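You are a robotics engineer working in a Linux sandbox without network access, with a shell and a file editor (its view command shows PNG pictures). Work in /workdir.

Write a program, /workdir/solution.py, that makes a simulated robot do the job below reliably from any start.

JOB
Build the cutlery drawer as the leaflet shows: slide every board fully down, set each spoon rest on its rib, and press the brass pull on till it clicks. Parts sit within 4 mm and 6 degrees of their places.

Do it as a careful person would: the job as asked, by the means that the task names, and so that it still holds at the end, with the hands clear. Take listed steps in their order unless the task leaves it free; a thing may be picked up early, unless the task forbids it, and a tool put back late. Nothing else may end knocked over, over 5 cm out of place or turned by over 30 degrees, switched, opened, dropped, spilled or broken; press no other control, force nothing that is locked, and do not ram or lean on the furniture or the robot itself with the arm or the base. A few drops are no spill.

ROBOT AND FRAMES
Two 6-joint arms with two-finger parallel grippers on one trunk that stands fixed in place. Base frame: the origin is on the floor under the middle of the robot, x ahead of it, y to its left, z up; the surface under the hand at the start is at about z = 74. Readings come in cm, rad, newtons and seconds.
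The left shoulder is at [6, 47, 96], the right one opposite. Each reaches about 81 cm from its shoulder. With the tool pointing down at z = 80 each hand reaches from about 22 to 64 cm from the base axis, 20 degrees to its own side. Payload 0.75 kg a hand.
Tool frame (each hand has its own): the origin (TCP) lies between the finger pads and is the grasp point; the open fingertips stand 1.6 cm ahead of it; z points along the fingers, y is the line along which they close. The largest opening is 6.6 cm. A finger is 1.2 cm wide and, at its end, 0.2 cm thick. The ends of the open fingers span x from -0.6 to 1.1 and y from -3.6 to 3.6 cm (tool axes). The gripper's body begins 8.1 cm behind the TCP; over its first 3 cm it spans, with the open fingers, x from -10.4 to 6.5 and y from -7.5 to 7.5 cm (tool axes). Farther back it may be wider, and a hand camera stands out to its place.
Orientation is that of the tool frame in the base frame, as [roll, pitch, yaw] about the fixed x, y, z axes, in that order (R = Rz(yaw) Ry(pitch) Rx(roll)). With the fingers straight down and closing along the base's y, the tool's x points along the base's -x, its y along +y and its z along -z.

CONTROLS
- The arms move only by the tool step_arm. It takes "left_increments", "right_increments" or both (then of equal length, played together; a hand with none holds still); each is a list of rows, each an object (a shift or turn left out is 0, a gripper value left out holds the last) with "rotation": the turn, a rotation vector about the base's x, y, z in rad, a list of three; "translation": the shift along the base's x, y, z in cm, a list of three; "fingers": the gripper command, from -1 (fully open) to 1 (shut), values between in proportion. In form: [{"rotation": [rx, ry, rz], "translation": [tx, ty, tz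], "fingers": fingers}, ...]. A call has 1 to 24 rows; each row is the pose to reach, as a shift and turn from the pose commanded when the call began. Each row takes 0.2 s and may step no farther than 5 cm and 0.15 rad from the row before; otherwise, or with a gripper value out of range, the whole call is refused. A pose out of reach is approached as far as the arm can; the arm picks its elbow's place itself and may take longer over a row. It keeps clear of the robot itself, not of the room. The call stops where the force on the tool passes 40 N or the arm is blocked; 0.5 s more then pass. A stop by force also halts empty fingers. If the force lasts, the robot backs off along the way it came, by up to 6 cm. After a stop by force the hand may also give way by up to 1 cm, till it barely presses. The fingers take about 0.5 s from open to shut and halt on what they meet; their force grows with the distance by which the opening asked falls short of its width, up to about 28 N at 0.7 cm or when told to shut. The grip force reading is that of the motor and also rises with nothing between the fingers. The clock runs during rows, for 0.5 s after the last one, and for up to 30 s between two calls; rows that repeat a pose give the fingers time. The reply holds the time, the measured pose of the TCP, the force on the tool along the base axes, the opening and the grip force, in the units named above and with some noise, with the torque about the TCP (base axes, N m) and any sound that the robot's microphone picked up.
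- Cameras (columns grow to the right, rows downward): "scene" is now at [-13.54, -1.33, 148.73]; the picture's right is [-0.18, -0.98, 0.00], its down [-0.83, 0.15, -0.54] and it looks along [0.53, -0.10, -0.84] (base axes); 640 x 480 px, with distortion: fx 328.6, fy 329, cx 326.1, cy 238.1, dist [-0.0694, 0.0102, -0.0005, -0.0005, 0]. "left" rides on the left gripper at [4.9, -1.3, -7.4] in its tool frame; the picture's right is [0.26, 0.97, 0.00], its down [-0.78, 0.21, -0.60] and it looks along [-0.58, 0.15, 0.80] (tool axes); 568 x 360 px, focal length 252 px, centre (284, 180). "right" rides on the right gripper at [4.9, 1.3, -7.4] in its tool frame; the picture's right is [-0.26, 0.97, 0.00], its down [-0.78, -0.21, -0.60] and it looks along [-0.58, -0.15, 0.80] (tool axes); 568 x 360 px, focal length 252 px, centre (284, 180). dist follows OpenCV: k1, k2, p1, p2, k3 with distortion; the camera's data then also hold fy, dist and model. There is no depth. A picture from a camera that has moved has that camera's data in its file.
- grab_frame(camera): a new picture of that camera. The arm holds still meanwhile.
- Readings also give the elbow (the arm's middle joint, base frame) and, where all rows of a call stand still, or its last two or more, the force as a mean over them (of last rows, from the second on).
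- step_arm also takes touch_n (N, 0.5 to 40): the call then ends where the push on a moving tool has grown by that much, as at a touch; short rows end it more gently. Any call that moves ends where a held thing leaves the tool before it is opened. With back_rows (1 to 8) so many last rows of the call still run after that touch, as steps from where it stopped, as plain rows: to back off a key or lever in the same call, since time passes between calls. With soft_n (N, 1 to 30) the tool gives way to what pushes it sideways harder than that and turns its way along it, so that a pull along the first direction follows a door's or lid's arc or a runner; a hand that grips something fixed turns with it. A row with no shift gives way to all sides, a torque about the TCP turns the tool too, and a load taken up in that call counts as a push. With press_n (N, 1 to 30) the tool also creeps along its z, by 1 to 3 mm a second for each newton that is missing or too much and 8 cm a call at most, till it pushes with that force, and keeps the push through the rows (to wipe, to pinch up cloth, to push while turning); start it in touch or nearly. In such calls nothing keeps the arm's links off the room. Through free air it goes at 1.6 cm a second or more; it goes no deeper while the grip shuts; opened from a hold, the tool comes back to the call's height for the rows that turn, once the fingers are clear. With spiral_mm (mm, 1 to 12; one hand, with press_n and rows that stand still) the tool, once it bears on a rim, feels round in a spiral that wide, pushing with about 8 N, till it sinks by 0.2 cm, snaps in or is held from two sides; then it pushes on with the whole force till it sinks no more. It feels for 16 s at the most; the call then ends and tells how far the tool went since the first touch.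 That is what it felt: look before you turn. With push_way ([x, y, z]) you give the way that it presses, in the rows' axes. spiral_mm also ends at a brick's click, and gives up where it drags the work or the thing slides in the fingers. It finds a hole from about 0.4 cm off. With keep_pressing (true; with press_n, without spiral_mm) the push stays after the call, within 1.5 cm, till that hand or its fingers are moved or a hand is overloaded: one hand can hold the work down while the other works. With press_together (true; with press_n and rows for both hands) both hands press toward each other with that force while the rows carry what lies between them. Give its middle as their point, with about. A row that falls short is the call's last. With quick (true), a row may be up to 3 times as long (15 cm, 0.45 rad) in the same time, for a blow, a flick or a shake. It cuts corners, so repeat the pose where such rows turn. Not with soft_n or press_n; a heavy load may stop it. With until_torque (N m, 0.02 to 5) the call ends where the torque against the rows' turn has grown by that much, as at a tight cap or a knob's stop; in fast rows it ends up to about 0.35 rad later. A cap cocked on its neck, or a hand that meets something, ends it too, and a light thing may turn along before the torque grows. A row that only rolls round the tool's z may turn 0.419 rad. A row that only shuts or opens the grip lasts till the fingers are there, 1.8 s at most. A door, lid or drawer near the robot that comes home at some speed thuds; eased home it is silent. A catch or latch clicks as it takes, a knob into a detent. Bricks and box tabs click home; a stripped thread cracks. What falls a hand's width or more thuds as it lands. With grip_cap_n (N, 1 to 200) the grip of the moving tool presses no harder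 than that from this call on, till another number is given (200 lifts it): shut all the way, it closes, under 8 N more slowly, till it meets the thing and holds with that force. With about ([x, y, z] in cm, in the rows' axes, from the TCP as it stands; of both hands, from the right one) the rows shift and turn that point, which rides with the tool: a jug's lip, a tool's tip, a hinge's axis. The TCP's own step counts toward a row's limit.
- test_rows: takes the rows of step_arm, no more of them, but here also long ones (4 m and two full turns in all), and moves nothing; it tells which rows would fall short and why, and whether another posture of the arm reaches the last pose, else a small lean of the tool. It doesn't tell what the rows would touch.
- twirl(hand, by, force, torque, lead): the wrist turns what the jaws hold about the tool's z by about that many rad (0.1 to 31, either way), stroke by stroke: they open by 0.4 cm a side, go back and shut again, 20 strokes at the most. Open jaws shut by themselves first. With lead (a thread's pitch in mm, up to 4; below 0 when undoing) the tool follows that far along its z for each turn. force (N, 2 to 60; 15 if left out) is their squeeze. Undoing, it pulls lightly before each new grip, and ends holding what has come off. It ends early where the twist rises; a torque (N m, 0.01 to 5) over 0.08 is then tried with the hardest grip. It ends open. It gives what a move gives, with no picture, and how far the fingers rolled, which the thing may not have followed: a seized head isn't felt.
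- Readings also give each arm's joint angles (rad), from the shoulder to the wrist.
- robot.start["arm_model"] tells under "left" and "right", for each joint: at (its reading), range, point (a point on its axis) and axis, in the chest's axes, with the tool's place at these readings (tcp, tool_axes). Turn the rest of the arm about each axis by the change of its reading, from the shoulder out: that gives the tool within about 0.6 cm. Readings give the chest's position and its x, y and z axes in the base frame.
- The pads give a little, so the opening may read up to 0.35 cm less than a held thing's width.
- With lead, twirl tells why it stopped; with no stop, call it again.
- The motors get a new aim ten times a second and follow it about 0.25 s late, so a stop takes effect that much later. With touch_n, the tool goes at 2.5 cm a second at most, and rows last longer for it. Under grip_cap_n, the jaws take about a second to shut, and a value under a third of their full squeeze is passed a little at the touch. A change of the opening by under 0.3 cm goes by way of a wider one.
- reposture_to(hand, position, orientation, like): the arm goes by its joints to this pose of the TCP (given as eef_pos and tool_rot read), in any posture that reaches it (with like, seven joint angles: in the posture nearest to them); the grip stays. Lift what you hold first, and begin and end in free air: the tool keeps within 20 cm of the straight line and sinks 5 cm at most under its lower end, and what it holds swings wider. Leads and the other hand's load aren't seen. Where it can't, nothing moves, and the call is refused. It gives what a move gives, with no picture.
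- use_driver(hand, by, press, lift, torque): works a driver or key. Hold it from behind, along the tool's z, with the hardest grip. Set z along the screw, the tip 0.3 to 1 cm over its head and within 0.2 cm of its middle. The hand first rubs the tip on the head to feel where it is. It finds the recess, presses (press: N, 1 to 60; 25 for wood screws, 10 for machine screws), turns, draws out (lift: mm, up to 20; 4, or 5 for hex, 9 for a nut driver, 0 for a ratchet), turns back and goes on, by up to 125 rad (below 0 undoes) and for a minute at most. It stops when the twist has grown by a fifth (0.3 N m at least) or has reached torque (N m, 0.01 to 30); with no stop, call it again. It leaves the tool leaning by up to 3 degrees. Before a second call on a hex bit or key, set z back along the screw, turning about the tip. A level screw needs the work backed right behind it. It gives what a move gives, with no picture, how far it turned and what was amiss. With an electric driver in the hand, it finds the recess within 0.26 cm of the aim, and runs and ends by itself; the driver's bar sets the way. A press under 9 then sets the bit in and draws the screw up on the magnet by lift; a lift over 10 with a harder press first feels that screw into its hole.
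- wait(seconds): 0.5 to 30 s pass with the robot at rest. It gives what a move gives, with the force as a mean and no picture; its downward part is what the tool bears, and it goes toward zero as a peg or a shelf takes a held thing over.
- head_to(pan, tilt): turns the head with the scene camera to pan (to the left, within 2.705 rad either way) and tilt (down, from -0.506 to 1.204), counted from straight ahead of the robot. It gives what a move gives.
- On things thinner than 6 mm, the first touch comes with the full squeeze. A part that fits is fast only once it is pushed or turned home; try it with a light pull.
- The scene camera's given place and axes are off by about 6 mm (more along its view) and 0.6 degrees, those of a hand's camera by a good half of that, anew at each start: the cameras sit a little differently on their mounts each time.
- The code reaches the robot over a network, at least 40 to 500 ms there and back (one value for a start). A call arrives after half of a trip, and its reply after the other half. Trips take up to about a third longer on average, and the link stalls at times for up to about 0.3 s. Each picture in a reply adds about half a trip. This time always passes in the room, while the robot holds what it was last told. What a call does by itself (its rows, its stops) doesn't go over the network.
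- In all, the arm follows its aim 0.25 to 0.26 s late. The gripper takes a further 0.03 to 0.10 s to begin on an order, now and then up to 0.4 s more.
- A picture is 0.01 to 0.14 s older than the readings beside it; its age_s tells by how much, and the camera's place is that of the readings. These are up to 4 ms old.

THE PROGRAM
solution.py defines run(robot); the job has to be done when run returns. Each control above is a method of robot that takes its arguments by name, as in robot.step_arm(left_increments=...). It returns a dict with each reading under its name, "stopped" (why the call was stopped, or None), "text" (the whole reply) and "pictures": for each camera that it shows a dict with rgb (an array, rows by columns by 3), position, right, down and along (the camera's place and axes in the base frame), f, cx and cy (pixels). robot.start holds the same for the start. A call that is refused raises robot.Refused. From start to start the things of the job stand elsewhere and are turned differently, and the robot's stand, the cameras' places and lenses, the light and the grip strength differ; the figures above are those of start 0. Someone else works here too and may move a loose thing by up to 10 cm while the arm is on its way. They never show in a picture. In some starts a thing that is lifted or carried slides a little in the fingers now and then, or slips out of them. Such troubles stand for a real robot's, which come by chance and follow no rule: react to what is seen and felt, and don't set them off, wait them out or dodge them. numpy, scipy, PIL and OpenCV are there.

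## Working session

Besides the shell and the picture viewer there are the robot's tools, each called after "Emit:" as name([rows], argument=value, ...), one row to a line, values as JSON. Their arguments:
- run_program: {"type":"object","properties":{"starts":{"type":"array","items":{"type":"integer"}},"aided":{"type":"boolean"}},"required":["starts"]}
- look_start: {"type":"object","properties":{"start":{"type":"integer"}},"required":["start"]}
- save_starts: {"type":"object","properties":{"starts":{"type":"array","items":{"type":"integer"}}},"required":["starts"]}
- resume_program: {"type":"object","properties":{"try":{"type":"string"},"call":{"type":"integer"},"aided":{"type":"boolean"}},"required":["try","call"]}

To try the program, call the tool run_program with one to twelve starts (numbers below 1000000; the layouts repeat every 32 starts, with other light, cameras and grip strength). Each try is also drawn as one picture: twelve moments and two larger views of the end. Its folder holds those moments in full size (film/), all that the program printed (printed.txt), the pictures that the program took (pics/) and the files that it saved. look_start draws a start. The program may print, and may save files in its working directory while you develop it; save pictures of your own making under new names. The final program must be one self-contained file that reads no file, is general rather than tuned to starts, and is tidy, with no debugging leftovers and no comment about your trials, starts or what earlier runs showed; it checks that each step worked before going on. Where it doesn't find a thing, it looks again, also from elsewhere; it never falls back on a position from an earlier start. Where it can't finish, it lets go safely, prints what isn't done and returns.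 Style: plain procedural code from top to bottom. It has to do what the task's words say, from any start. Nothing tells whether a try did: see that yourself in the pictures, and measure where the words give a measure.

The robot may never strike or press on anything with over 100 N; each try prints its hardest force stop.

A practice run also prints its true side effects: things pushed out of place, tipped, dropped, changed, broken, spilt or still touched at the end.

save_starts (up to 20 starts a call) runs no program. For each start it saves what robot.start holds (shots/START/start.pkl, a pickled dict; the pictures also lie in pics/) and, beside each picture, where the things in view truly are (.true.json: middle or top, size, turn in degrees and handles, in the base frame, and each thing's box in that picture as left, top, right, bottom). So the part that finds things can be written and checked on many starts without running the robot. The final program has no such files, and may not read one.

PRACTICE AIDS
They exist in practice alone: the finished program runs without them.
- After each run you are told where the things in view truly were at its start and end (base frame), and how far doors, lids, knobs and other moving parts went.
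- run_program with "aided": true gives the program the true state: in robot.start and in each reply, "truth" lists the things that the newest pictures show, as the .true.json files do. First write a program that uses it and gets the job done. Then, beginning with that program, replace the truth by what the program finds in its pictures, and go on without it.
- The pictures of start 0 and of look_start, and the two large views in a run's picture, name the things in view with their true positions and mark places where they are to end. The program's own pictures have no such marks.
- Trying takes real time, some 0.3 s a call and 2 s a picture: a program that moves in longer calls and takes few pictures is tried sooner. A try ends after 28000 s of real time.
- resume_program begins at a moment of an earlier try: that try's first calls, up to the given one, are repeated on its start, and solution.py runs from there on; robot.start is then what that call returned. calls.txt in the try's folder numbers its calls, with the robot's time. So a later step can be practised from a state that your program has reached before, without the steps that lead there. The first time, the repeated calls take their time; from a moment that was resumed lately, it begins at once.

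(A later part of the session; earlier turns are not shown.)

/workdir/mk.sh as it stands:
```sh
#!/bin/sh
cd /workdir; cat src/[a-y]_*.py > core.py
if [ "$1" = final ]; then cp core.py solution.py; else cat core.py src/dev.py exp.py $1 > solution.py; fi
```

```bash
cd /workdir; ls runs | grep 044; for d in runs/044_*; do echo "== $d"; grep -E "DROP|PART|GOT|GAVE|STOP|CRASH" $d/log.txt | cut -c1-330; cat $d/printed.txt | head -5; done; du -sh runs
```

```text
044_start2056
044_start2072
044_start355
044_start370
044_start390
044_start405
044_start425
044_start440
044_start460
044_start475
== runs/044_start2056
== runs/044_start2072
The drawer is built.
== runs/044_start355
[560] DROP 1 long divider 3 rows 4 [40.7 15.3 87.4]
[868] PART long divider est [64.7 -8.1 76.2] tilt 2 False False true ([37.2, 23.0, 77.3], 56)
== runs/044_start370
[570] DROP 1 long divider 3 rows 4 [39.7 24.8 85.4]
[609] PART long divider est [40.2 23.9 76.2] tilt 90 True True true ([40.2, 23.7, 76.3], 90)
[673] PART long divider est [40.4 23.9 76.1] tilt 90 True True true ([40.2, 23.7, 76.3], 90)
[901] PART long divider est [40.4 23.9 76.1] tilt 89 True True true ([40.2, 23.7, 76.3], 90)
[962] GOT long divider handed [-0.1 0.1 -1.2 -0.0 0.9 -0.1] real 1092
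[1068] DROP 2 cross divider 5 rows 5 [ 42.9 -26.7  86.5]
[1128] PART cross divider est [ 42.8 -25.1  75.3] tilt 120 True True true ([42.7, -25.4, 75.5], 120)
[1251] PART cross divider est [ 42.8 -25.2  75.3] tilt 120 True True true ([42.7, -25.4, 75.5], 120)
[1304] PART cross divider est [ 42.9 -25.3  75.3] tilt 120 True True true ([42.7, -25.4, 75.5], 120)
[1361] PART cross divider est [ 42.9 -25.3  75.3] tilt 120 True True true ([42.7, -25.4, 75.5], 120)
[1419] PART cross divider est [ 42.8 -25.3  75.3] tilt 120 True True true ([42.7, -25.4, 75.5], 120)
[1469] PART cross divider est [ 42.8 -25.4  75.3] tilt 120 True True true ([42.7, -25.4, 75.5], 120)
[1522] PART cross divider est [ 42.8 -25.4  75.3] tilt 120 True True true ([42.7, -25.4, 75.5], 120)
[1597] PART cross divider est [ 42.8 -25.4  75.3] tilt 120 True True true ([42.7, -25.4, 75.5], 120)
== runs/044_start390
[238] DROP 1 end board 0 rows 2 [41.  32.6 87.3]
[259] PART end board est [40.5 35.9 77.7] tilt 1 True True true ([39.9, 36.5, 77.6], 0)
[377] PART end board est [40.5 36.  77.7] tilt 0 True True true ([39.9, 36.5, 77.6], 0)
[411] PART end board est [40.5 35.9 77.7] tilt 1 True True true ([39.9, 36.5, 77.6], 0)
[460] PART end board est [40.5 36.  77.7] tilt 1 True True true ([39.9, 36.5, 77.6], 0)
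[512] PART end board est [40.5 36.  77.8] tilt 1 True True true ([39.9, 36.5, 77.6], 0)
[589] PART end board est [40.5 36.  77.8] tilt 1 True True true ([39.9, 36.5, 77.6], 0)
[602] GOT end board  [-1.1 0.1 -1.5 -0.4 -0.4 -0.5] real 690
[684] DROP 2 long divider 2 rows 1 [40.5 24.4 86.8]
[707] PART long divider est [39.6 27.8 77. ] tilt 2 True True true ([39.2, 28.5, 77.0], 0)
[887] PART long divider est [39.6 28.  77.1] tilt 1 True True true ([39.2, 28.5, 77.0], 0)
[1002] PART long divider est [39.6 28.  77.1] tilt 1 True True true ([39.2, 28.5, 77.0], 0)
[1020] GOT long divider  [-1.2 -0.6 -0.9 0.0 0.9 0.1] real 1136
[1112] DROP 3 cross divider 5 rows 3 [ 40.5 -20.1  87.9]
[1159] PART cross divider est [ 41.2 -25.1  74.3] tilt 90 True True true ([41.7, -24.4, 74.3], 90)
[1260] PART cross divider est [ 41.2 -25.1  74.3] tilt 90 True True true ([41.7, -24.4, 74.3], 90)
[1312] PART cross divider est [ 41.2 -25.1  74.3] tilt 90 True True true ([41.7, -24.4, 74.3], 90)
[1373] PART cross divider est [ 41.2 -25.1  74.3] tilt 90 True True true ([41.7, -24.4, 74.3], 90)
[1430] PART cross divider est [ 41.2 -25.1  74.2] tilt 90 True True true ([41.7, -24.4, 74.3], 90)
[1478] PART cross divider est [ 41.3 -25.1  74.2] tilt 90 True True true ([41.7, -24.4, 74.3], 90)
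[1528] PART cross divider est [ 41.3 -25.1  74.2] tilt 90 True True true ([41.7, -24.4, 74.3], 90)
[1587] PART cross divider est [ 41.3 -25.1  74.3] tilt 90 True True true ([41.7, -24.4, 74.3], 90)
== runs/044_start405
[205] DROP 1 end board 0 rows 3 [45.3 29.3 88.8]
[254] PART end board est [40.7 35.8 79.1] tilt 1 True True true ([40.6, 35.1, 79.0], 0)
[341] PART end board est [40.8 35.8 79.1] tilt 1 True True true ([40.6, 35.1, 79.0], 0)
[418] PART end board est [40.8 35.8 79.1] tilt 1 True True true ([40.6, 35.1, 79.0], 0)
[509] PART end board est [40.8 35.8 79.1] tilt 1 True True true ([40.6, 35.1, 79.0], 0)
[576] PART end board est [40.7 35.7 79.1] tilt 1 True True true ([40.6, 35.1, 79.0], 0)
[650] PART end board est [40.7 35.7 79.1] tilt 1 True True true ([40.6, 35.1, 79.0], 0)
[716] PART end board est [40.7 35.7 79.1] tilt 1 True True true ([40.6, 35.1, 79.0], 0)
[782] PART end board est [40.7 35.7 79.1] tilt 1 True True true ([40.6, 35.1, 79.0], 0)
[847] PART end board est [40.7 35.7 79.1] tilt 1 True True true ([40.6, 35.1, 79.0], 0)
[847] GAVE UP
== runs/044_start425
[445] DROP 1 end board 1 rows 1 [40.3 28.9 87.2]
[465] PART end board est [40.2 32.  77.7] tilt 1 True True true ([39.7, 32.5, 77.6], 0)
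[485] GOT end board  [-1.7 -0.2 0.6 -0.3 -0.3 0.0] real 526
[603] DROP 2 long divider 2 rows 2 [39.9 24.5 85.6]
[671] PART long divider est [39.7 24.2 77.9] tilt 6 True True true ([39.3, 24.6, 77.8], 6)
[692] GOT long divider  [-0.5 0.1 -1.1 0.7 0.3 -0.1] real 691
[1016] DROP 3 long divider 3 rows 1 [45.  22.9 85.7]
[1082] PART long divider est [40.4 27.5 78.4] tilt 1 True True true ([40.0, 28.0, 78.4], 0)
[1194] PART long divider est [40.4 27.6 78.4] tilt 1 True True true ([40.0, 28.0, 78.4], 0)
[1211] GOT long divider  [-2.1 -0.1 -0.3 0.2 -0.1 0.1] real 1210
== runs/044_start440
[355] DROP 1 end board 1 rows 3 [40.8 25.1 88.2]
[418] PART end board est [39.9 31.6 79.2] tilt 3 True True true ([39.9, 31.5, 79.0], 0)
[438] GOT end board  [-0.6 -0.1 0.6 -0.4 -0.1 -0.1] real 481
[531] DROP 2 long divider 2 rows 5 [40.4 23.  90.4]
[599] PART long divider est [40.1 26.9 78.3] tilt 2 True True true ([40.2, 27.0, 78.4], 0)
[719] PART long divider est [40.3 27.  78.4] tilt 1 True True true ([40.2, 27.0, 78.4], 0)
[757] PART long divider est [40.3 27.1 78.4] tilt 1 True True true ([40.2, 27.0, 78.4], 0)
[776] GOT long divider  [0.2 -0.3 0.9 -0.7 1.0 -0.2] real 799
[907] DROP 3 long divider 4 rows 4 [38.5 18.7 87.5]
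[967] PART long divider est [39.7 18.8 75.6] tilt 87 True True true ([39.4, 18.9, 75.7], 88)
[1064] PART long divider est [39.8 18.9 75.6] tilt 88 True True true ([39.4, 18.9, 75.7], 88)
[1088] STOP stopped in row 1 (left hand): the force on the tool passed its limit at 49 N (the readings are from after the stop); the commanded pose is now the measured one [] of 2 step<set_fingers<grasp<pick<hand_over<fit_part<fit_part<build<run [2.6, -5.2, -3.6] [0.929, 0.522, 0.0, 1.915, -0.168, 0.663, 1.429] [31.95, 15.77, 76
[1112] PART long divider est [39.9 18.6 75.7] tilt 88 True True true ([39.7, 18.6, 75.7], 88)
[1222] PART long divider est [58.1 40.2 74.5] tilt 91 True True true ([57.7, 40.2, 74.3], 90)
[1279] GOT long divider handed [-2.1 0.5 -0.0 0.4 -1.1 0.0] real 1278
== runs/044_start460
[439] DROP 1 long divider 2 rows 4 [41.1 26.4 86.4]
[513] PART long divider est [39.9 27.8 78.6] tilt 5 True True true ([39.9, 27.8, 78.4], 7)
[626] PART long divider est [39.9 27.8 78.4] tilt 7 True True true ([39.9, 27.8, 78.4], 7)
[752] PART long divider est [39.9 27.8 78.4] tilt 7 True True true ([39.9, 27.8, 78.4], 7)
[768] GOT long divider  [-0.6 0.1 -0.2 -0.3 -0.6 -0.1] real 863
[875] DROP 2 long divider 4 rows 3 [47.2 16.7 86.9]
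[953] PART long divider est [44.4 18.9 76. ] tilt 110 True True true ([44.2, 19.1, 76.1], 109)
[1026] PART long divider est [44.5 19.  76.1] tilt 110 True True true ([44.2, 19.1, 76.1], 109)
[1087] PART long divider est [44.6 19.  76.1] tilt 110 True True true ([44.2, 19.1, 76.1], 109)
[1147] PART long divider est [44.6 19.1 76.1] tilt 110 True True true ([44.2, 19.1, 76.1], 109)
[1198] PART long divider est [44.6 19.1 76.1] tilt 110 True True true ([44.2, 19.1, 76.1], 109)
[1250] PART long divider est [44.6 19.1 76.1] tilt 110 True True true ([44.2, 19.1, 76.1], 109)
[1302] PART long divider est [44.6 19.  76.1] tilt 110 True True true ([44.2, 19.1, 76.1], 109)
[1356] PART long divider est [44.6 19.1 76.1] tilt 110 True True true ([44.2, 19.1, 76.1], 109)
[1399] PART long divider est [44.6 19.1 76.1] tilt 110 True True true ([44.2, 19.1, 76.1], 109)
[1399] GAVE UP
== runs/044_start475
[425] DROP 1 long divider 2 rows 2 [48.6 25.1 86. ]
[482] PART long divider est [49.9 28.9 77.8] tilt 8 True True true ([50.0, 28.6, 77.8], 7)
[576] PART long divider est [49.9 28.9 77.8] tilt 7 True True true ([50.0, 28.6, 77.8], 7)
[687] PART long divider est [49.8 28.9 77.8] tilt 7 True True true ([50.0, 28.6, 77.8], 7)
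[705] GOT long divider  [2.7 -0.2 0.0 -0.3 2.1 -0.5] real 784
[877] DROP 2 cross divider 5 rows 5 [ 51.  -22.6  86.5]
[933] PART cross divider est [ 51.6 -24.8  76.4] tilt 14 True True true ([51.5, -24.9, 76.4], 18)
[950] GOT cross divider  [2.7 0.3 0.5 0.7 -0.0 0.2] real 1049
3.0G	runs
```

```bash
cd /workdir && for d in runs/044_start2056 runs/044_start2072; do echo "== $d"; ls $d | wc -l; du -sh $d; ls $d | grep -v -E "^(look|find|fresh)" | tr '\n' ' '; echo; grep -E "STOP|CRASH|END|WAY|SITS" $d/log.txt | cut -c1-400; tail -3 $d/log.txt; done; du -sh runs/044_*; grep STOP runs/044_start440/log.txt
```

```text
== runs/044_start2056
320
349M	runs/044_start2056
ck_1.pkl ck_10.pkl ck_11.pkl ck_12.pkl ck_2.pkl ck_3.pkl ck_4.pkl ck_5.pkl ck_6.pkl ck_7.pkl ck_8.pkl ck_9.pkl ck_s.pkl log.txt pics printed.txt solution.py 
[295] WAY end board left 1 [ 0.16  0.   -0.99 -1.7   0.    4.18] 6.7 real 345
[368] SITS True [0.6 -0.1 -0.1 0.2 -0.0 0.2] 0.71 true in shell [15.21  0.    3.91] tilt 0 est [15.13 -0.06  3.96]
[501] WAY end board left 0 [ 0.   0.  -1.  -1.7  0.   4.2] 6.9 real 572
[571] SITS True [0.4 -0.2 -0.3 -0.0 -0.0 0.0] 0.80 true in shell [-15.87   0.08   3.91] tilt 0 est [-15.93   0.04   3.94]
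[584] WAY long divider left 2 [ 0.16  0.   -0.99 -3.    0.    3.38] 6.6 real 652
[660] SITS True [0.7 0.3 -0.0 0.6 0.0 -0.0] 0.66 true in shell [-0.27  5.48  3.3 ] tilt 0 est [-0.33  5.46  3.32]
[674] WAY long divider left 1 [ 0.16  0.   -0.99 -3.    0.    3.38] 6.6 real 732
[751] SITS True [1.0 -0.5 0.1 -0.3 -0.0 -0.1] 0.72 true in shell [-0.21 -0.04  3.3 ] tilt 0 est [-0.3  -0.05  3.33]
[766] WAY long divider left 0 [ 0.16  0.   -0.99 -6.    0.    3.38] 6.4 real 832
[859] SITS True [0.5 -0.3 -0.2 -0.1 0.0 0.1] 1.08 true in shell [-0.29 -5.54  3.3 ] tilt 0 est [-0.35 -5.48  3.3 ]
[881] WAY cross divider right 0 [ 0.    0.   -1.   -2.73  0.    3.6 ] 6.8 real 955
[995] SITS True [-0.5 -0.1 0.2 -0.3 -0.2 0.2] 0.77 true in shell [ 3.79 -0.1   3.3 ] tilt 0 est [ 3.83 -0.07  3.32]
[1043] WAY cross divider right 1 [ 0.    0.   -1.   -2.73  0.    4.3 ] 5.4 real 1123
[1131] SITS True [-2.1 0.1 -0.6 0.1 0.9 -0.2] 0.86 true in shell [ 9.28 -0.01  3.3 ] tilt 0 est [ 9.32 -0.16  3.24]
[1147] WAY spoon rest right 0 [ 0.   0.  -1.   0.   0.   2.2] 7.0 real 1226
[1248] SITS True [-0.1 0.1 0.7 0.0 -0.3 0.5] 0.84 true in shell [-9.54 -8.15  2.2 ] tilt 0 est [-9.41 -8.19  2.27]
[1261] WAY spoon rest right 1 [ 0.   0.  -1.   0.   0.   2.2] 7.0 real 1326
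[1350] SITS True [0.6 0.2 0.8 -0.2 0.4 0.0] 0.77 true in shell [-9.46 -2.51  2.2 ] tilt 0 est [-9.42 -2.63  2.28]
[1366] WAY spoon rest right 2 [-0.16  0.   -0.99  0.    0.    2.58] 6.1 real 1426
[1452] SITS True [0.0 0.3 0.7 0.3 0.4 0.5] 0.82 true in shell [-9.42  2.78  2.2 ] tilt 0 est [-9.38  2.75  2.27]
[1628] WAY spoon rest right 3 [ 0.   0.  -1.   0.   0.   2.2] 7.6 real 1756
[1721] SITS True [-0.5 0.4 0.8 -0.1 -0.2 -0.1] 0.65 true in shell [-9.39  8.2   2.2 ] tilt 0 est [-9.36  8.22  2.28]
[1736] WAY front right 0 [ 0.   0.  -1.   0.   0.   7.2] 7.0 real 1838
[1811] SITS True [0.0 1.3 0.3 2.7 -0.2 0.0] 1.07 true in shell [18.01  0.1   4.3 ] tilt 3 est [18.   -0.01  4.34]
[1825] WAY pull right 0 [ 0.   0.  -1.   0.  -1.   2.2] 7.0 real 1901
[1909]  put_pull<put_in x 0.3 y 0.4 -0.3 z 0.6 -0.8 roll 0.5 inhand 2.0 sh 0.81 [0.8, 2.8, -0.2]
[1909] put_in  -> True cpu 1.4
[1915] leave  -> None cpu 0.0
== runs/044_start2072
323
364M	runs/044_start2072
ck_1.pkl ck_10.pkl ck_11.pkl ck_12.pkl ck_12f0.pkl ck_13.pkl ck_2.pkl ck_3.pkl ck_4.pkl ck_5.pkl ck_6.pkl ck_7.pkl ck_8.pkl ck_9.pkl ck_s.pkl log.txt pics printed.txt solution.py 
[159] WAY end board left 0 [ 0.   0.  -1.  -1.7  0.   4.2] 5.9 real 177
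[257] SITS True [-1.2 -1.9 -0.3 -1.7 0.0 0.1] 0.96 true in shell [-15.98  -0.03   3.91] tilt 0 est [-15.85  -0.12   3.94]
[375] WAY end board left 1 [ 0.   0.  -1.  -1.7  0.   4.2] 6.9 real 431
[444] SITS True [-0.0 0.3 -0.1 0.2 0.1 0.2] 0.82 true in shell [15.22 -0.03  3.91] tilt 0 est [15.17  0.    3.96]
[457] WAY long divider left 0 [-0.31  0.   -0.95  2.    0.    3.32] 6.4 real 504
[562] SITS True [-0.3 -0.2 0.2 -1.5 -0.3 0.3] 0.94 true in shell [-0.43 -5.5   3.3 ] tilt 0 est [-0.44 -5.39  3.34]
[576] WAY long divider left 1 [-0.16  0.   -0.99  7.    0.    3.38] 6.2 real 623
[692] SITS True [0.4 -0.2 -0.1 -0.4 0.1 0.2] 0.77 true in shell [-0.35 -0.03  3.3 ] tilt 0 est [-0.36  0.01  3.31]
[708] WAY long divider left 2 [-0.31  0.   -0.95  7.    0.    3.32] 5.8 real 754
[786] SITS True [0.3 0.0 -0.2 -0.0 -0.0 0.0] 0.81 true in shell [-0.41  5.45  3.3 ] tilt 0 est [-0.37  5.45  3.3 ]
[811] WAY cross divider right 0 [ 0.    0.   -1.    2.73  0.    3.6 ] 6.8 real 859
[912] SITS True [-0.5 0.1 0.2 0.4 0.1 0.0] 0.91 true in shell [ 3.84 -0.12  3.3 ] tilt 0 est [ 3.83 -0.08  3.32]
[1094] WAY cross divider right 1 [ 0.    0.   -1.   -2.73  0.    4.3 ] 5.4 real 1203
[1190] SITS True [-0.6 -1.6 0.3 -2.5 -0.1 -0.0] 1.07 true in shell [ 9.28 -0.03  3.3 ] tilt 0 est [ 9.38 -0.04  3.33]
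[1205] WAY spoon rest right 0 [ 0.   0.  -1.   0.   0.   2.2] 7.0 real 1303
[1304] SITS True [0.3 -0.0 0.6 0.2 -0.4 0.4] 0.85 true in shell [-9.42 -8.01  2.2 ] tilt 0 est [-9.39 -8.16  2.26]
[1319] WAY spoon rest right 1 [ 0.   0.  -1.   0.   0.   2.2] 7.0 real 1415
[1421] SITS True [0.8 -0.5 0.7 -0.6 0.1 0.4] 0.92 true in shell [-9.38 -2.57  2.2 ] tilt 0 est [-9.36 -2.62  2.27]
[1439] WAY spoon rest right 2 [ 0.   0.  -1.   0.   0.   2.2] 7.0 real 1523
[1528] SITS True [-1.2 0.3 0.7 0.1 0.6 0.5] 0.83 true in shell [-9.37  2.97  2.2 ] tilt 0 est [-9.37  2.87  2.27]
[1547] WAY spoon rest right 3 [ 0.   0.  -1.   0.   0.   2.2] 7.0 real 1627
[1639] SITS True [0.1 0.2 0.8 0.0 0.5 -0.2] 0.91 true in shell [-9.36  8.19  2.2 ] tilt 0 est [-9.38  8.15  2.28]
[1658] WAY front right 0 [ 0.31  0.   -0.95  0.    0.    7.12] 6.5 real 1728
[1724] SITS True [0.5 1.2 0.4 2.4 -0.2 0.0] 1.05 true in shell [17.92 -0.08  4.3 ] tilt 3 est [17.98  0.04  4.34]
[1742] WAY pull right 0 [ 0.31  0.   -0.95  0.   -1.    2.12] 6.5 real 1789
[1808] WAY pull right 0 [ 0.31  0.   -0.95  0.   -1.    2.12] 7.0 real 1828
[1877] SITS True [0.1 -0.1 0.6 1.0 1.0 -0.3] 0.98 true in shell [19.44 -0.17  7.6 ] tilt 3 est [19.41 -0.04  7.64]
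[1897] END []
[1897] empty left -> None cpu 0.0
[1897] empty right -> None cpu 0.0
[1897] END []
349M	runs/044_start2056
364M	runs/044_start2072
141M	runs/044_start355
311M	runs/044_start370
329M	runs/044_start390
110M	runs/044_start405
266M	runs/044_start425
300M	runs/044_start440
308M	runs/044_start460
270M	runs/044_start475
[1088] STOP stopped in row 1 (left hand): the force on the tool passed its limit at 49 N (the readings are from after the stop); the commanded pose is now the measured one [] of 2 step<set_fingers<grasp<pick<hand_over<fit_part<fit_part<build<run [2.6, -5.2, -3.6] [0.929, 0.522, 0.0, 1.915, -0.168, 0.663, 1.429] [31.95, 15.77, 76.36]
```

```bash
cd /workdir && cat src/y_run.py src/g_plan.py
```

```text
# ------------------------------------------------------------------ the job

def take_stock():
    """Looks over the table with the hands out of the way, and searches for what isn't where it was taken to be."""
    for hand in HANDS:
        park(hand)
    look('scene')
    for hand in HANDS:
        if W.mismatches[hand] > 3 and W.shell in W.things and shell_is_seen():
            calibrate_arm(hand)
    due = ['shell'] + [kind for kind, _, _ in open_jobs()[:1]]
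    for thing in movables():
        thing.sure &= thing.seat is not None or thing.share is None or thing.share > 0.3
        thing.sure &= thing.kind != 'pull' or 'pull' not in due or thing.lead >= CERTAIN
    lost = [thing for thing in W.missing if thing.kind in due or thing.kind in SEATS and thing.guess is not None]
    for thing in [thing for thing in movables() if not thing.sure] + lost:
        find_again(thing)


def empty(hand):
    """After a failure: what the hand still holds is set down, and what it has lost will be searched for."""
    part = W.held[hand]
    for righting in (True, False):
        aside = part and W.held[hand] and holds(hand) and place_aside(part, [(hand, inv(part.T), SQUARE, 4)], righting)
        if aside:
            set_down(aside)
    if W.held[hand] and holds(hand):
        points, others = np.pad(carry(place(part), part.shape.outline), ((0, 0), (0, 1))), obstacles()
        drop = next(z for z in np.arange(0, 99, 0.2) if room(moved(shift(z=-z), points), others) < 0.1)
        glide(hand, part, shift(z=-drop) @ place(part), 0.5, free=False)
    if W.held[hand]:
        attach(part, None)
        part.sure, part.fallen = False, True
        lose(part)
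        let_go(hand, 6.6)
        lift(hand, 5)


def fit_part(way):
    if hand_over(way) if way.handed else pick(way):
        for _ in range(3):
            if bring(way) and put_in(way):
                leave(way)
                return make_sure(way)
            if not holds(way.hand) or not W.shell.sure and not find_again(W.shell):
                break
            if np.linalg.norm(offset(inv(way.part.T), way.grip) / spread(0.8, 8)) > 1 and not regrip(way):
                break
    for hand in HANDS:
        empty(hand)
    return False


def set_aside(way):
    way.part.moves += 1
    if way.part.kind == 'front' and abs(way.grip[0, 1]) > 0.5:
        done = drag_end(way) and set_down(way, [-0.1])
    else:
        done = pick(way) and set_down(way)
    empty(way.hand)
    return done


def clear_the_way(score):
    """Sets a part aside that keeps the shell from a much better place than one of this score. Tells whether there was one."""
    loose = [thing for thing in movables() if thing.kind not in BOARDS and thing not in in_shell() and thing.moves < 2]
    path, freer = better_shell_path(loose)
    if path is None or freer < score + 4:
        return False
    swept = [(W.shell.shape, T) for T in path[1:]]
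    gaps = [room(np.pad(carry(place(thing), thing.shape.outline), ((0, 0), (0, 1))), swept, 0) for thing in loose]
    ways = (way_aside(loose[k]) for k in np.argsort(gaps) if gaps[k] < 1.5)
    way = next(filter(None, ways), None)
    if way:
        W.setbacks += not set_aside(way)
    return way is not None


def prospect(way, due):
    """How well the work could go on with a thing set aside in this way; it is something if a due part gets free."""
    start = snapshot()
    put(way.part, None, way.target, np.zeros(6))
    score = better_shell_path()[1]
    if not np.isfinite(score):
        score = 5 * any(way_aside(part) for part in due if part is not way.part)
    restore(start)
    return score


def make_room():
    """Sets aside what helps the most: the part that is due if it lies badly, or something in the way."""
    parts = open_jobs()[0][2]
    if parts[0].kind == 'pull' and 0.8 < place(parts[0])[2, 2] < 0.97 and W.setbacks % 4 < 2:
        poke(parts[0], (0, 0.3, 1.6), 0.4, 2)
        return inspect(parts[0]) and place(parts[0])[2, 2] > 0.97
    loose = [thing for thing in movables() if thing.seat is None and thing is not W.shell and (thing in parts or thing.moves < 2)
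             and (thing.kind in ('spoon rest', 'pull', 'front') or thing.parent is not None and thing.parent is W.shell)]
    ways = [way for way in map(way_aside, loose) if way]
    for way in ways:
        away = min(np.linalg.norm(place_in(way.part, part)[:3, 3]) for part in parts)
        way.value = prospect(way, parts) - 2 * way.part.moves - 3 * (way.part.kind == 'front') - 0.03 * away
        way.value += 15 * (way.part in parts and place(way.part)[2, 2] < 0.8)
    way = max(ways, key=lambda way: way.value, default=None)
    return way is not None and set_aside(way)


def build():
    """Goes through the leaflet. Before each part it slides the shell or clears the way where that is needed."""
    slides = 0
    for _ in range(70):
        take_stock()
        if not open_jobs() or W.setbacks > 7:
            return
        if W.shell not in W.things or not open_jobs()[0][2]:
            W.setbacks += 4
            continue
        way = best_way()
        value = way.value if way else 0
        if way and way.part.kind == 'front':
            value = min(value, max([later.values.max() for later in ways_to_seat(open_jobs()[1])], default=0))
        path, score = better_shell_path() if value < 5.8 and slides < (3 if value < 4.5 else 1) else (None, -np.inf)
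        if path is not None and len(path) > 2:
            slides += 1
            W.setbacks += not slide_shell(path)
        elif value < 4.5 and slides < 3 and clear_the_way(score):
            slides = 0
        elif way is None:
            slides = 0
            W.setbacks += 2 - make_room()
        elif fit_part(way):
            slides, W.setbacks = 0, 0
        else:
            W.setbacks += 1


def run(robot):
    begin(robot)
    try:
        if survey():
            build()
    except (robot.Refused, ValueError, IndexError) as fault:
        print('Cannot go on:', fault)
    for hand in HANDS:
        empty(hand)
        park(hand)
    undone = [f'{len(seats)} x {kind}' for kind, seats, _ in open_jobs()]
    print('Not done: ' + ', '.join(undone) if undone else 'The drawer is built.')
# ------------------------------------------------------------------ what goes where, and by which grip

SEATS = {                      # in the shell's frame, in the order of the leaflet
    'end board': [flat(END_X[0], 0, QUARTER, FLOOR_Z), flat(END_X[1], 0, -QUARTER, FLOOR_Z)],
    'long divider': [flat(LONG_X, y, 0, FLOOR_Z) for y in LONG_Y],
    'cross divider': [flat(x, 0, QUARTER, FLOOR_Z) for x in CROSS_X],
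    'spoon rest': [flat(RIB_X, y, QUARTER, FLOOR_Z) for y in RIB_Y],
    'front': [flat(18.22, 0, QUARTER, 0.12)],
    'pull': [flat(18.22, 0, QUARTER, 6.82)]}
BOARDS = ('end board', 'long divider', 'cross divider')
EITHER_WAY = ('cross divider', 'spoon rest')
ENTRY = {'end board': 6.1, 'long divider': 6.1, 'cross divider': 6.1, 'spoon rest': 4.8, 'front': 3.3, 'pull': 1.4}
GRIP_SPOTS = {                 # x of the spots, their y and heights, the width there, and the opening that comes to it
    'shell': ((-12.5, -7, -2, 1, 6.7, 12.4), 11.2, (6.0,), 1.22, 3.8),
    'end board': ((-2.7, -1.7, 1.7, 2.7), 0, (4.2, 5.0), 0.9, 2.5),
    'long divider': ((-6, -3, 0, 2, 7), 0, (3.4, 4.2), 0.6, 2.3),
    'cross divider': ((-2.73, 2.73), 0, (3.6, 4.3), 0.6, 2.3),
    'spoon rest': ((0,), 0, (2.2, 2.6), 2.4, 4.4),
    'front': ((-3, 0, 3), 0, (7.2, 7.9), 1.5, 3.3),
    'pull': ((0,), -1, (2.2,), 4.0, 5.8)}
SQUARE = np.eye(4)             # the skew of fingers that come squarely to a grip
HANDING = 3.0                  # what it is worth not to have to hand a board over
HAND_BULK = np.array([(-8.6, 0, -12.6, 3), (5.6, 0, -8.8, 2.4), (0, -5.8, -9.8, 2.1), (0, 5.8, -9.8, 2.1)])
FRONT_BULK = np.array([(x, -0.2, 1, 1) for x in np.linspace(-12.6, 12.6, 18)])


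def grips(kind, spots=None, leans=range(-36, 37, 9)):
    """Tool poses in the thing's frame, and what speaks against each."""
    spots, (_, y, heights, _, _) = spots or GRIP_SPOTS[kind][0], GRIP_SPOTS[kind]
    choices = list(itertools.product(spots, (y, -y) if kind == 'shell' else (y,), heights, (1, -1), leans))
    poses = [pose(rot_y(np.radians(lean)) @ np.diag([-side, side, -1]), (x, y, z + 1.6 * np.cos(np.radians(lean)) - 1.6))
             for x, y, z, side, lean in choices]
    droop = 0.25 if kind == 'front' else 0.08
    return np.array(poses), np.array([(lean / 27) ** 2 + droop * abs(x) + 2 * (z - heights[0]) for x, _, z, _, lean in choices])


def jaws(kind, grip, skew=SQUARE):
    """The width that a grip takes, and the opening that comes to it."""
    if abs(grip[1, 1]) > 0.5:
        return GRIP_SPOTS[kind][3], min(GRIP_SPOTS[kind][4] + 2 * abs(skew[1, 3]), 6.6)
    return (1.94, 3.0) if kind == 'front' else (np.ptp(SHAPES[kind].outline @ grip[:3, 1]), 6.6)


def approach(tools):
    """From where the hand comes to one or many poses: from above, but in the plane of its pads."""
    way = UP - tools[..., :3, 1] * tools[..., 2:3, 1]
    return way / (np.linalg.norm(way, axis=-1, keepdims=True) + 1e-9)


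def backed(tools, distance):
    tools = tools.copy()
    tools[..., :3, 3] += distance * approach(tools)
    return tools


def ease_at(hand, tools, lift):
    """How well the hand reaches these poses and those above them, clear of the leaflet and of the robot itself."""
    ease = np.minimum(joints_for(hand, tools)[1], joints_for(hand, backed(tools, lift))[1] + 0.3)
    ease = np.minimum(ease, tools[..., 0, 3] - 22)
    tall, bulk = [(shape, T) for shape, T in obstacles() if shape.high[2] > 15], moved(tools[ease > 0], HAND_BULK)
    from_base = (np.linalg.norm(bulk[..., :2] - shoulder(hand)[:2], axis=-1) - bulk[..., 3]).min(-1) - 8.3
    ease[ease > 0] = np.minimum(ease[ease > 0], 2 * (np.minimum(room(bulk, tall, 0), from_base) - 0.7))
    return ease


def grip_quality(hand, tools, opening, things):
    """How well the hand can come down to each of these poses among the things; below 0 it can't, or has failed there twice."""
    quality, spheres = ease_at(hand, tools, 3.5), hand_spheres(hand, opening)
    failures = sum(np.linalg.norm((tools - T) * [4, 4, 4, 1], axis=(-2, -1)) < 2 for T in W.failed[hand])
    quality = np.minimum(quality, np.array([99, 0.1, -1])[np.minimum(failures, 2)])
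    for distance in (0, 1.5, 3, 5):
        good = quality > 0
        quality[good] = np.minimum(quality[good], 10 * (room(moved(backed(tools[good], distance), spheres), things) - 0.15))
    return quality


def pick_quality(hand, part, shells=None):
    """How well each grip picks the part up: with the shell where it stands, or at each of these poses."""
    tools, opening = place(part) @ grips(part.kind)[0], GRIP_SPOTS[part.kind][4]
    if shells is None:
        return grip_quality(hand, tools, opening, obstacles(but=[part]))[None]
    quality = np.tile(grip_quality(hand, tools, opening, obstacles(but=[part] + in_shell())), (len(shells), 1))
    near = np.flatnonzero(np.linalg.norm(shells[:, :3, 3] - place(part)[:3, 3], axis=1) < 32)
    spheres, back = hand_spheres(hand, opening), np.linalg.inv(shells[near])
    spheres = np.vstack([spheres[:1], spheres[(spheres[:, 3] > 0.9) & (spheres[:, 2] > -6)]])
    for k in np.flatnonzero(quality[0] > 0):
        placed = moved(back @ tools[k], spheres)
        gap = box_distance(placed[..., :3], np.array([-17.4, -12.4, 0]), np.array([18.5, 12.4, 7.5])) - placed[..., 3]
        quality[near, k] = np.minimum(quality[near, k], 3 * (gap.min(1) - 0.7))
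    return quality


def passing_grips(hand, part):
    """The grips by which a hand can pick a board up for the other one: at its top or, where it lies flat, across it."""
    half, thick, high = part.shape.high
    spots = [x for x in (-12, -8.2, -2.7, 2.7, 8.2, 12) if abs(x) < half - 2]
    pinches = np.array([grip for grip in grips(part.kind, spots, range(-56, 57, 8))[0] if grip[0, 3] * grip[0, 2] < -2])
    spans = np.array([pose(rot_x(-up * QUARTER) @ np.diag([-side, side, -1]), (x, up * (1.6 - thick), high / 2))
                      for x in spots for up in (1, -1) for side in (1, -1)])
    found = []
    for poses, spare in ((pinches, 0), (spans, 0.4)):
        tools = shift(z=spare) @ place(part) @ poses
        found += list(poses[grip_quality(hand, tools, jaws(part.kind, poses[0])[1], obstacles(but=[part])) > 0.5])
    return found


def ways_to_seat(job, shells=None, handing=False):
    """Each hand, part, seat and turn, with how good each grip is for it (below 0: no good) at each pose of the shell."""
    (kind, seats, parts), stands = job, place(W.shell)[None] if shells is None else shells
    poses, costs = grips(kind)
    built = [(thing.shape, place_in(thing, W.shell)) for thing in in_shell() if thing not in parts]
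    space = np.full(len(stands), 4.0)
    if kind == 'front':
        space = 3 * (room(moved(stands @ SEATS[kind][0], FRONT_BULK), obstacles(but=parts + in_shell()), 0) - 1)
    for hand in HANDS if parts else ():
        picks = [pick_quality(hand, part, shells) for part in parts]
        handed = [handing and kind in BOARDS and len(passing_grips(OTHER[hand], part)) > 0 for part in parts]
        spheres = hand_spheres(hand, GRIP_SPOTS[kind][3] + 0.8)
        for seat, turn in itertools.product(seats, (0, np.pi) if kind in EITHER_WAY else (0,)):
            goal = SEATS[kind][seat] @ pose(rot_z(turn))
            fitting = room(moved(goal @ poses, spheres), built, 0) > 0.25
            k = np.flatnonzero(fitting & ((np.max(picks, (0, 1)) > 0) | any(handed)))
            ease = np.minimum(ease_at(hand, stands[:, None] @ (goal @ poses[k]), ENTRY[kind] + 1), space[:, None])
            for part, pick_ease, can_be_handed in zip(parts, picks, handed) if len(k) else ():
                direct = pick_ease[:, k] > 0
                values = 2 + 2 * np.sqrt(ease.clip(0, 4)) - costs[k]
                values += np.where(direct, 0.7 * np.sqrt(pick_ease[:, k].clip(0, 2)), 1 - HANDING)
                values = np.where((ease > 0) & (direct | can_be_handed), values.clip(0.1), -1)
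                yield SimpleNamespace(part=part, seat=seat, goal=goal, hand=hand, grips=poses[k], values=values, direct=direct)


def open_jobs():
    """For each step of the leaflet that isn't done: the kind of part, its free seats, and the parts that may go in next."""
    jobs = []
    for kind, seats in SEATS.items():
        parts = [thing for thing in W.things if thing.kind == kind]
        free = [seat for seat in range(len(seats)) if seat not in [part.seat for part in parts]]
        loose = [part for part in parts if part.seat is None]
        if free:
            jobs.append((kind, free, [part for part in loose if part.parent is W.shell] or loose))
    return jobs


def best_way():
    """The best way to go on with the shell where it stands, or None."""
    ways = [way for way in ways_to_seat(open_jobs()[0], handing=True) if way.values.max() > 0]
    for way in ways:
        values = way.values[0] + W.random.normal(size=len(way.grips)) * 0.3 * min(W.setbacks, 3)
< truncated lines 298-366 >
...of the choices to a free place, and stand it there more upright if it isn't."""
    if not choices:
        return None
    stances = np.array(resting(part.kind, part.fallen))
    uprightness, least_upright = stances[:, 2, 2].round(), min(round(place(part)[2, 2]) + 1, 1) if righting else -1
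    targets, clear = free_places(part, stances[(np.abs(stances[:, 2, 2] - uprightness) < 0.01) & (uprightness >= least_upright)])
    handy = np.max([ease_at('right', targets @ grip, 3.5) for grip in grips(part.kind)[0][[4, 13]]], 0)
    liking = np.minimum(clear, 6) + np.clip(handy, -4, 4) + np.minimum(np.abs(targets[:, 1, 3]), 45) / 6 + 10 * targets[:, 2, 2]
    return best_place(part, choices, targets, liking)


def skewed_grips(part, turns):
    """Hand, grip, skew and quality of the grips that come to a part tilted and rolled by these turns (degrees)."""
    others, choices = obstacles(but=[part]), []
    for (tilt, roll), hand, poses in itertools.product(turns, HANDS, loose_grips(part)):
        skew = shift(z=0.8) @ nudge(spread(0, (tilt, 0, roll))) @ shift(z=-0.8)
        width, opening = jaws(part.kind, poses[0], skew)
        quality = grip_quality(hand, place(part) @ poses @ skew, opening, others)
        choices += [(hand, poses[k], skew, quality[k]) for k in np.flatnonzero(quality > 0) if width < 4 or not roll]
    return choices


def shovels(part, poses, depth):
    """Grips in which a finger goes this deep under the top edge of a lying front, with their quality at each of its poses."""
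    others = obstacles(but=[part])
    for hand, x, side, tilt in itertools.product(HANDS, GRIP_SPOTS['front'][0], (1, -1), np.radians((16, 24, 32, 38))):
        grip, under = pose(np.diag([-side, side, -1]), (x, 0, 9.98 - depth)), -side * np.sign(poses[0, 2, 1])
        skew = pose(rot_x(-under * tilt), (0, 0.76 * under, 1.62 - depth)) @ shift(0, -3.4 * under, depth - 1.62)
        yield hand, grip, skew, grip_quality(hand, shift(z=0.55) @ poses @ grip @ skew, 6.6, others)


def shovel_grips(part, depth, edge=EDGES[0]):
    return [(hand, edge @ grip, skew, quality[0]) for hand, grip, skew, quality in shovels(part, place(part)[None] @ edge, depth)
            if quality[0] > 0]


def way_to_turn(part):
    """How to turn a lying front round whose top edge can't be reached: taken by its lower edge, it is laid on its back."""
    choices = shovel_grips(part, 2.2, EDGES[1]) or shovel_grips(part, 1.1, EDGES[1])
    lying, clear = free_places(part, [T @ pose(rot_x(-QUARTER), (0, -4.18, 1.34)) for T in headings(360, 5)])
    if not choices or not len(lying):
        return None
    onward = np.max([quality for *_, quality in shovels(part, lying, 1.1)], 0)
    sloping = shift(z=-0.58) @ lying @ pose(rot_x(-0.44), (0, 0.76, 8.36)) @ shift(0, -0.76, -8.36)
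    return best_place(part, choices, sloping[onward > 0], (np.minimum(clear, 6) + 4 * np.minimum(onward, 2))[onward > 0])


def way_to_prop(part):
    """How to get a gap under a front that lies on its face: held by a channel, that end is dragged onto a rack."""
    start, others, outline, options = place(part), obstacles(but=[part]), np.pad(part.shape.outline, ((0, 0), (0, 1))), []
    rails = np.vstack([carry(place(rack), rack.shape.outline[rack.shape.outline[:, 2] == 2])
                       for rack in W.things if rack.kind in RACK_SLOTS])
    for end in (-1, 1):
        carried, propped = [pose(rot_z(end * slope), (-13.4 * end, -0.76, 0)) @ shift(13.4 * end, 0.76) for slope in (0.14, 0.09)]
        lying = np.array([flat(x, y, yaw_of(start) + 0.7 * W.random.normal()) @ pose(rot_x(QUARTER), (-9 * end, 4.18, 0.76))
                          for x, y, _ in np.tile(rails, (5, 1))])
        lying = lying[(room(moved(lying @ propped, outline), others, 0) > -0.35) & on_table(lying @ shift(-8 * end, 0, 4))]
        costs = np.array([np.linalg.norm(offset(start, T) * [1, 1, 1, 12, 12, 12]) / 10 for T in lying])
        for T, cost in zip(lying[np.argsort(costs)[:40]], np.sort(costs)):
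            path = np.array([between(start, T, share) @ carried for share in np.linspace(0, 1, 9)])
            gaps = room(moved(path, outline), others, 0)
            if gaps.min() < min(gaps[0] - 0.1, 0.2):
                continue
            onward = np.max([quality for *_, quality in shovels(part, T @ propped @ EDGES, 2.2)], 0)
            for hand, lean, side in itertools.product(HANDS, (-0.3, 0, 0.3), (QUARTER, -QUARTER)):
                grip = pose(rot_x(QUARTER + lean) @ rot_z(side), (11.2 * end, 0.6 + 0.4 * abs(lean), 4)) @ shift(z=-1.62)
                quality = min(grip_quality(hand, np.r_[start[None], path[::2]] @ grip, 3, others).min(), onward.max())
                value = np.sqrt(np.clip(quality, 0, 3)) - cost - 3 * abs(lean) + (onward[0] > 0.5)
                options += [SimpleNamespace(part=part, hand=hand, grip=grip, skew=SQUARE, path=path[[0, -1]],
                                            target=T @ propped, value=value)] * int(quality > 0)
    return max(options, key=lambda option: option.value, default=None)


def way_aside(part):
    """How to set a part aside. Where the fingers can't come to it squarely, they come askew and turn it as they shut."""
    lying = place(part)[2, 1] * (part.kind == 'front')
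    tries = [(skewed_grips, [(0, 0)]), (skewed_grips, itertools.product((-24, -14, 0, 14, 24), (-20, 0, 20)))]
    tries += [(shovel_grips, depth) for depth in (2.2, 1.1) if abs(lying) > 0.7]
    way = next(filter(None, (place_aside(part, choose(part, how)) for choose, how in tries)), None)
    if way is None and abs(lying) > 0.7:
        way = way_to_turn(part)
    return way_to_prop(part) if way is None and lying > 0.7 else way


# ------------------------------------------------------------------ where the shell should stand

CELL_TURN = np.radians(5)
FOOT_RADIUS = 19               # how far from its middle the shell rubs on the table
STAYING = 3.0                  # what it is worth not to have to slide the shell


def shell_routes(things):
    """The poses to which the shell can be slid, how long the way is, and for each the pose before it on the way."""
    origin, free = np.array([0.0, -60.0]), np.ones((200, 240), np.uint8)
    free[:37] = 0
    others = np.vstack([carry(T, shape.outline) for shape, T in things])
    others = others[others[:, 2] < TABLE_Z + 9]
    free[tuple(np.clip(np.round((others[:, :2] - origin) * 2).astype(int), 0, (199, 239)).T)] = 0
    distance = cv2.distanceTransform(free, cv2.DIST_L2, 5) / 2
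    start = place(W.shell)
    rim = np.vstack([carry(place_in(thing, W.shell), thing.shape.outline) for thing in in_shell()])[:, :2]
    corners = cv2.boxPoints(cv2.minAreaRect(rim.astype(np.float32)))
    rim = np.vstack([np.linspace(corners[k - 1], corners[k], 24, endpoint=False) for k in range(4)])
    xs = start[0, 3] + np.arange(np.floor(28 - start[0, 3]), np.ceil(66 - start[0, 3]))
    ys = start[1, 3] + np.arange(np.floor(-28 - start[1, 3]), np.ceil(22 - start[1, 3]))
    X, Y, A = np.meshgrid(xs, ys, yaw_of(start) + CELL_TURN * np.arange(72), indexing='ij')
    gap = np.full(X.shape, 9.0)
    for u, v in rim:
        i = np.round((X + u * np.cos(A[0, 0]) - v * np.sin(A[0, 0]) - origin[0]) * 2).astype(int)
        j = np.round((Y + u * np.sin(A[0, 0]) + v * np.cos(A[0, 0]) - origin[1]) * 2).astype(int)
        gap = np.minimum(gap, distance[i.clip(0, 199), j.clip(0, 239)])
    first = np.abs(xs - start[0, 3]).argmin(), np.abs(ys - start[1, 3]).argmin(), 0
    near = (np.hypot(X - X[first], Y - Y[first]) < 2.5) & (np.abs(wrap(A - A[first])) < 0.1)
    usable = near | ((gap > 0.7) & (X > min(W.table_edge + 7, X[first])))
    number = np.where(usable, np.cumsum(usable).reshape(usable.shape) - 1, -1)
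    padded = np.pad(np.pad(number, ((1, 1), (1, 1), (0, 0)), constant_values=-1), ((0, 0), (0, 0), (1, 1)), 'wrap')
    sources, targets, lengths = [], [], []
    for i, j, k in itertools.product(range(3), repeat=3):
        beside = padded[i:i + len(xs), j:j + len(ys), k:k + 72][usable]
        length = np.linalg.norm([i - 1, j - 1, 1.5 * (k - 1)]) * (1 + 3 / (gap[usable] + 0.2) ** 2)
        sources.append(np.flatnonzero(beside >= 0))
        targets.append(beside[beside >= 0])
        lengths.append(length[beside >= 0])
    graph = sparse.csr_matrix((np.concatenate(lengths), (np.concatenate(sources), np.concatenate(targets))))
    length, before = dijkstra(graph, indices=number[first], return_predecessors=True)
    poses = np.array([flat(*cell) for cell in zip(X[usable], Y[usable], A[usable])])
    return poses, np.where((gap[usable] > 1) | (length == 0), length, np.inf), before


def better_shell_path(ignoring=()):
    """The way to the pose in which the most of the next parts can go in (None if none can), and how good that is."""
    poses, length, before = shell_routes(obstacles(but=in_shell() + list(ignoring))[:-2])
    cells = np.r_[length.argmin(), W.random.permutation(np.flatnonzero(np.isfinite(length)))[:2500]]
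    score, going = np.r_[STAYING, -0.03 * length[cells[1:]]], np.arange(len(cells))
    for number, job in enumerate(open_jobs()):
        (kind, seats, parts), shells = job, poses[cells[going]]
        values = -np.ones((len(seats) + len(parts), len(going)))
        for way in ways_to_seat(job, shells, handing=number == 0):
            value = np.where((shells @ way.goal)[:, 0, 3] > W.table_edge, way.values.max(1), -1)
            rows = [seats.index(way.seat), len(seats) + parts.index(way.part)]
            values[rows] = np.maximum(values[rows], value)
        score[going] += np.maximum(values, 0).sum(0) / (2 + 0.6 * number)
        if number == 0:
            score += np.where(values.max(0) < 0, -np.inf, values.max(0).clip(0, 6.3))
        going = going[(values[:len(seats)].min(0) > 0) & np.isfinite(score[going])]
        if not len(going):
            break
    path = [cells[score.argmax()]]
    while before[path[-1]] >= 0:
        path.append(before[path[-1]])
    return poses[path[::-1]] if np.isfinite(score.max()) else None, score.max()


def hold_on_shell(path):
    """The hand and grip that take the shell farthest along the path with the least twist, and how far that is."""
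    (poses, costs), options = grips('shell'), []
    built = [(thing.shape, place_in(thing, W.shell)) for thing in in_shell()[1:]]
    ahead = np.array([offset(T, path[min(k + 3, len(path) - 1)]) for k, T in enumerate(path)])[:, None]
    lever = poses[:, 0, 3] * ahead[..., 1] - poses[:, 1, 3] * ahead[..., 0]
    torque = (FOOT_RADIUS ** 2 * ahead[..., 5] - lever) / (np.linalg.norm(ahead * [1, 1, 0, 0, 0, FOOT_RADIUS], axis=-1) + 1e-6)
    tools, twisted = path[:, None] @ poses, path[:, None] @ poses
    twisted[..., :3, :3] = np.array([[rot_z(x) for x in row] for row in 0.5 * np.tanh(torque / 12)]) @ tools[..., :3, :3]
    for hand in HANDS:
        spheres = hand_spheres(hand, GRIP_SPOTS['shell'][4])
        good = (joints_for(hand, twisted)[1] > 1.2) & (room(moved(poses, spheres), built, 0) > 0.3)
        good &= np.abs(np.diff(joints_for(hand, np.r_[tools[:1], twisted])[0], axis=0)).max(-1) < 1
        good[0] &= ease_at(hand, tools[0], 3.5) > 0.3
        for k in range(0, len(path), 3):
            good[k, good[k]] = room(moved(twisted[k, good[k]], spheres), obstacles(but=in_shell())) > 0.5
        good = good.cumprod(0)
        score = (good * np.clip(1.7 - np.abs(torque) / 15, 0.1, 1)).sum(0) - costs
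        options += [(score[k], hand, poses[k], good[:, k].sum() - 1) for k in np.flatnonzero(good.sum(0) > 1)]
    return max(options, key=lambda option: option[0])[1:] if options else None


# ------------------------------------------------------------------ where to look from

def viewpoints(hand, spots, distances, most=120):
    """Postures, clear of everything, from which the hand's camera faces one of the spots."""
    count, lens = 15 * most, W.lens[hand]
    heading, drop = W.random.uniform(-np.pi, np.pi, count), W.random.uniform(0.35, 1.45, count)
    sight = np.c_[np.cos(heading) * np.cos(drop), np.sin(heading) * np.cos(drop), -np.sin(drop)]
    eyes = spots[W.random.integers(len(spots), size=count)] - sight * W.random.uniform(*distances, (count, 1))
    raise_aim = rot_x(np.arctan(-0.5 * lens.K[1, 2] / lens.K[1, 1]))
    cameras = np.array([pose(rot_z(a) @ rot_y(QUARTER + b) @ rot_z(roll) @ raise_aim, eye)
                        for a, b, roll, eye in zip(heading, drop, W.random.uniform(-np.pi, np.pi, count), eyes)])
    return usable(hand, cameras @ inv(place_in(W.camera[hand], W.arm[hand])), most)


def usable(hand, tools, most):
    joints, ease = joints_for(hand, tools)
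    joints = joints[(ease > 1) & (np.abs(joints[:, 3]) < 1.7)][:most]
    return joints[arm_room(hand, joints) > 3] if len(joints) else joints


def edges_in_view(hand, q, wanted):
    now, W.q[hand] = W.q[hand], q - W.arm[hand].T
    view = SimpleNamespace(name=hand, K=W.lens[hand].K, size=W.lens[hand].size, T=place(W.camera[hand]))
    scene = bodies()
    W.q[hand] = now
    return view, scene, edge_samples(view, scene, wanted, 9.0)


def expected_doubt(hand, q, part, prior):
    """How unsure the part's ends would still be, relative to the shell, after a picture from this posture."""
    view, scene, S = edges_in_view(hand, q, [part] + in_shell())
    G = sample_twists(view, S) @ adjoint(place(part))
    J = np.c_[G * (S.body == [body[0] for body in scene].index(part))[:, None], G]
    information = J.T @ (J * sample_weights(view, S, np.where(np.abs(S.sign) > 0.25, 1.5, 0.15))[:, None])
    information[:6, :6] += np.linalg.inv(prior)
    information[6:, 6:] += np.diag(spread(0.5, 1) ** -2)
    half = part.shape.high[0]
    return np.sqrt(np.diag(np.linalg.inv(information))[:6] @ np.array([1.3, 1.3, 1, 2, half, 1.3 * half]) ** 2)


def watch(hand, part, anew=False):
    """Takes the hand to where its camera best shows how the part lies in the shell."""
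    if W.opening[hand] < 6:
        set_fingers(hand, 6.6)
    now, J = true_joints(hand), twist_in(part, W.shell)
    prior = 2 * J @ W.cov @ J.T + np.diag(spread(0.1, (0.3, 1.5, 0.3)) ** 2)
    ends = carry(place(part), [(x * part.shape.high[0], 0, 1) for x in (-0.8, -0.3, 0.3, 0.8)])
    joints, options = viewpoints(hand, ends, (14, 32), 160)[:45], []
    if not anew and arm_room(hand, [now])[0] > 3:
        options.append((0.9 * expected_doubt(hand, now, part, prior), now))
    for _ in range(2):
        for q in joints:
            if not anew or np.linalg.norm(offset(tool_at(hand, now), tool_at(hand, q))[:3]) > 8:
                options.append((expected_doubt(hand, q, part, prior) * (1 + 0.05 * np.abs(q - now).max()), q))
        options.sort(key=lambda option: option[0])
        nearby = [tool_at(hand, q) @ nudge(W.random.normal(size=6) * spread(2.5, 9)) for _, q in options[:4] * 12]
        joints = usable(hand, np.array(nearby), 48)[:20] if nearby else []
    return any(route(hand, q) is not None and travel(hand, q) for _, q in options[:6])
```

```bash
cd /workdir && rm -f runs/044_*/look*.pkl runs/044_*/fresh*.pkl runs/044_start2056/*.pkl runs/044_start2072/*.pkl; for s in 370 390 405 425 440 460 475; do rm -f runs/044_start$s/find*.pkl; done; du -sh runs/* | sort -h | tail -15; du -sh runs; ./mk.sh final; cmp solution.py final_b.py && echo same
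```

```text
16M	runs/011_start1
21M	runs/006_start23
44M	runs/044_start405
50M	runs/007_start20
50M	runs/007_start22
51M	runs/007_start2
66M	runs/044_start355
86M	runs/044_start2056
87M	runs/044_start425
87M	runs/044_start475
95M	runs/044_start2072
101M	runs/044_start440
102M	runs/044_start460
104M	runs/044_start370
116M	runs/044_start390
1.2G	runs
same
```

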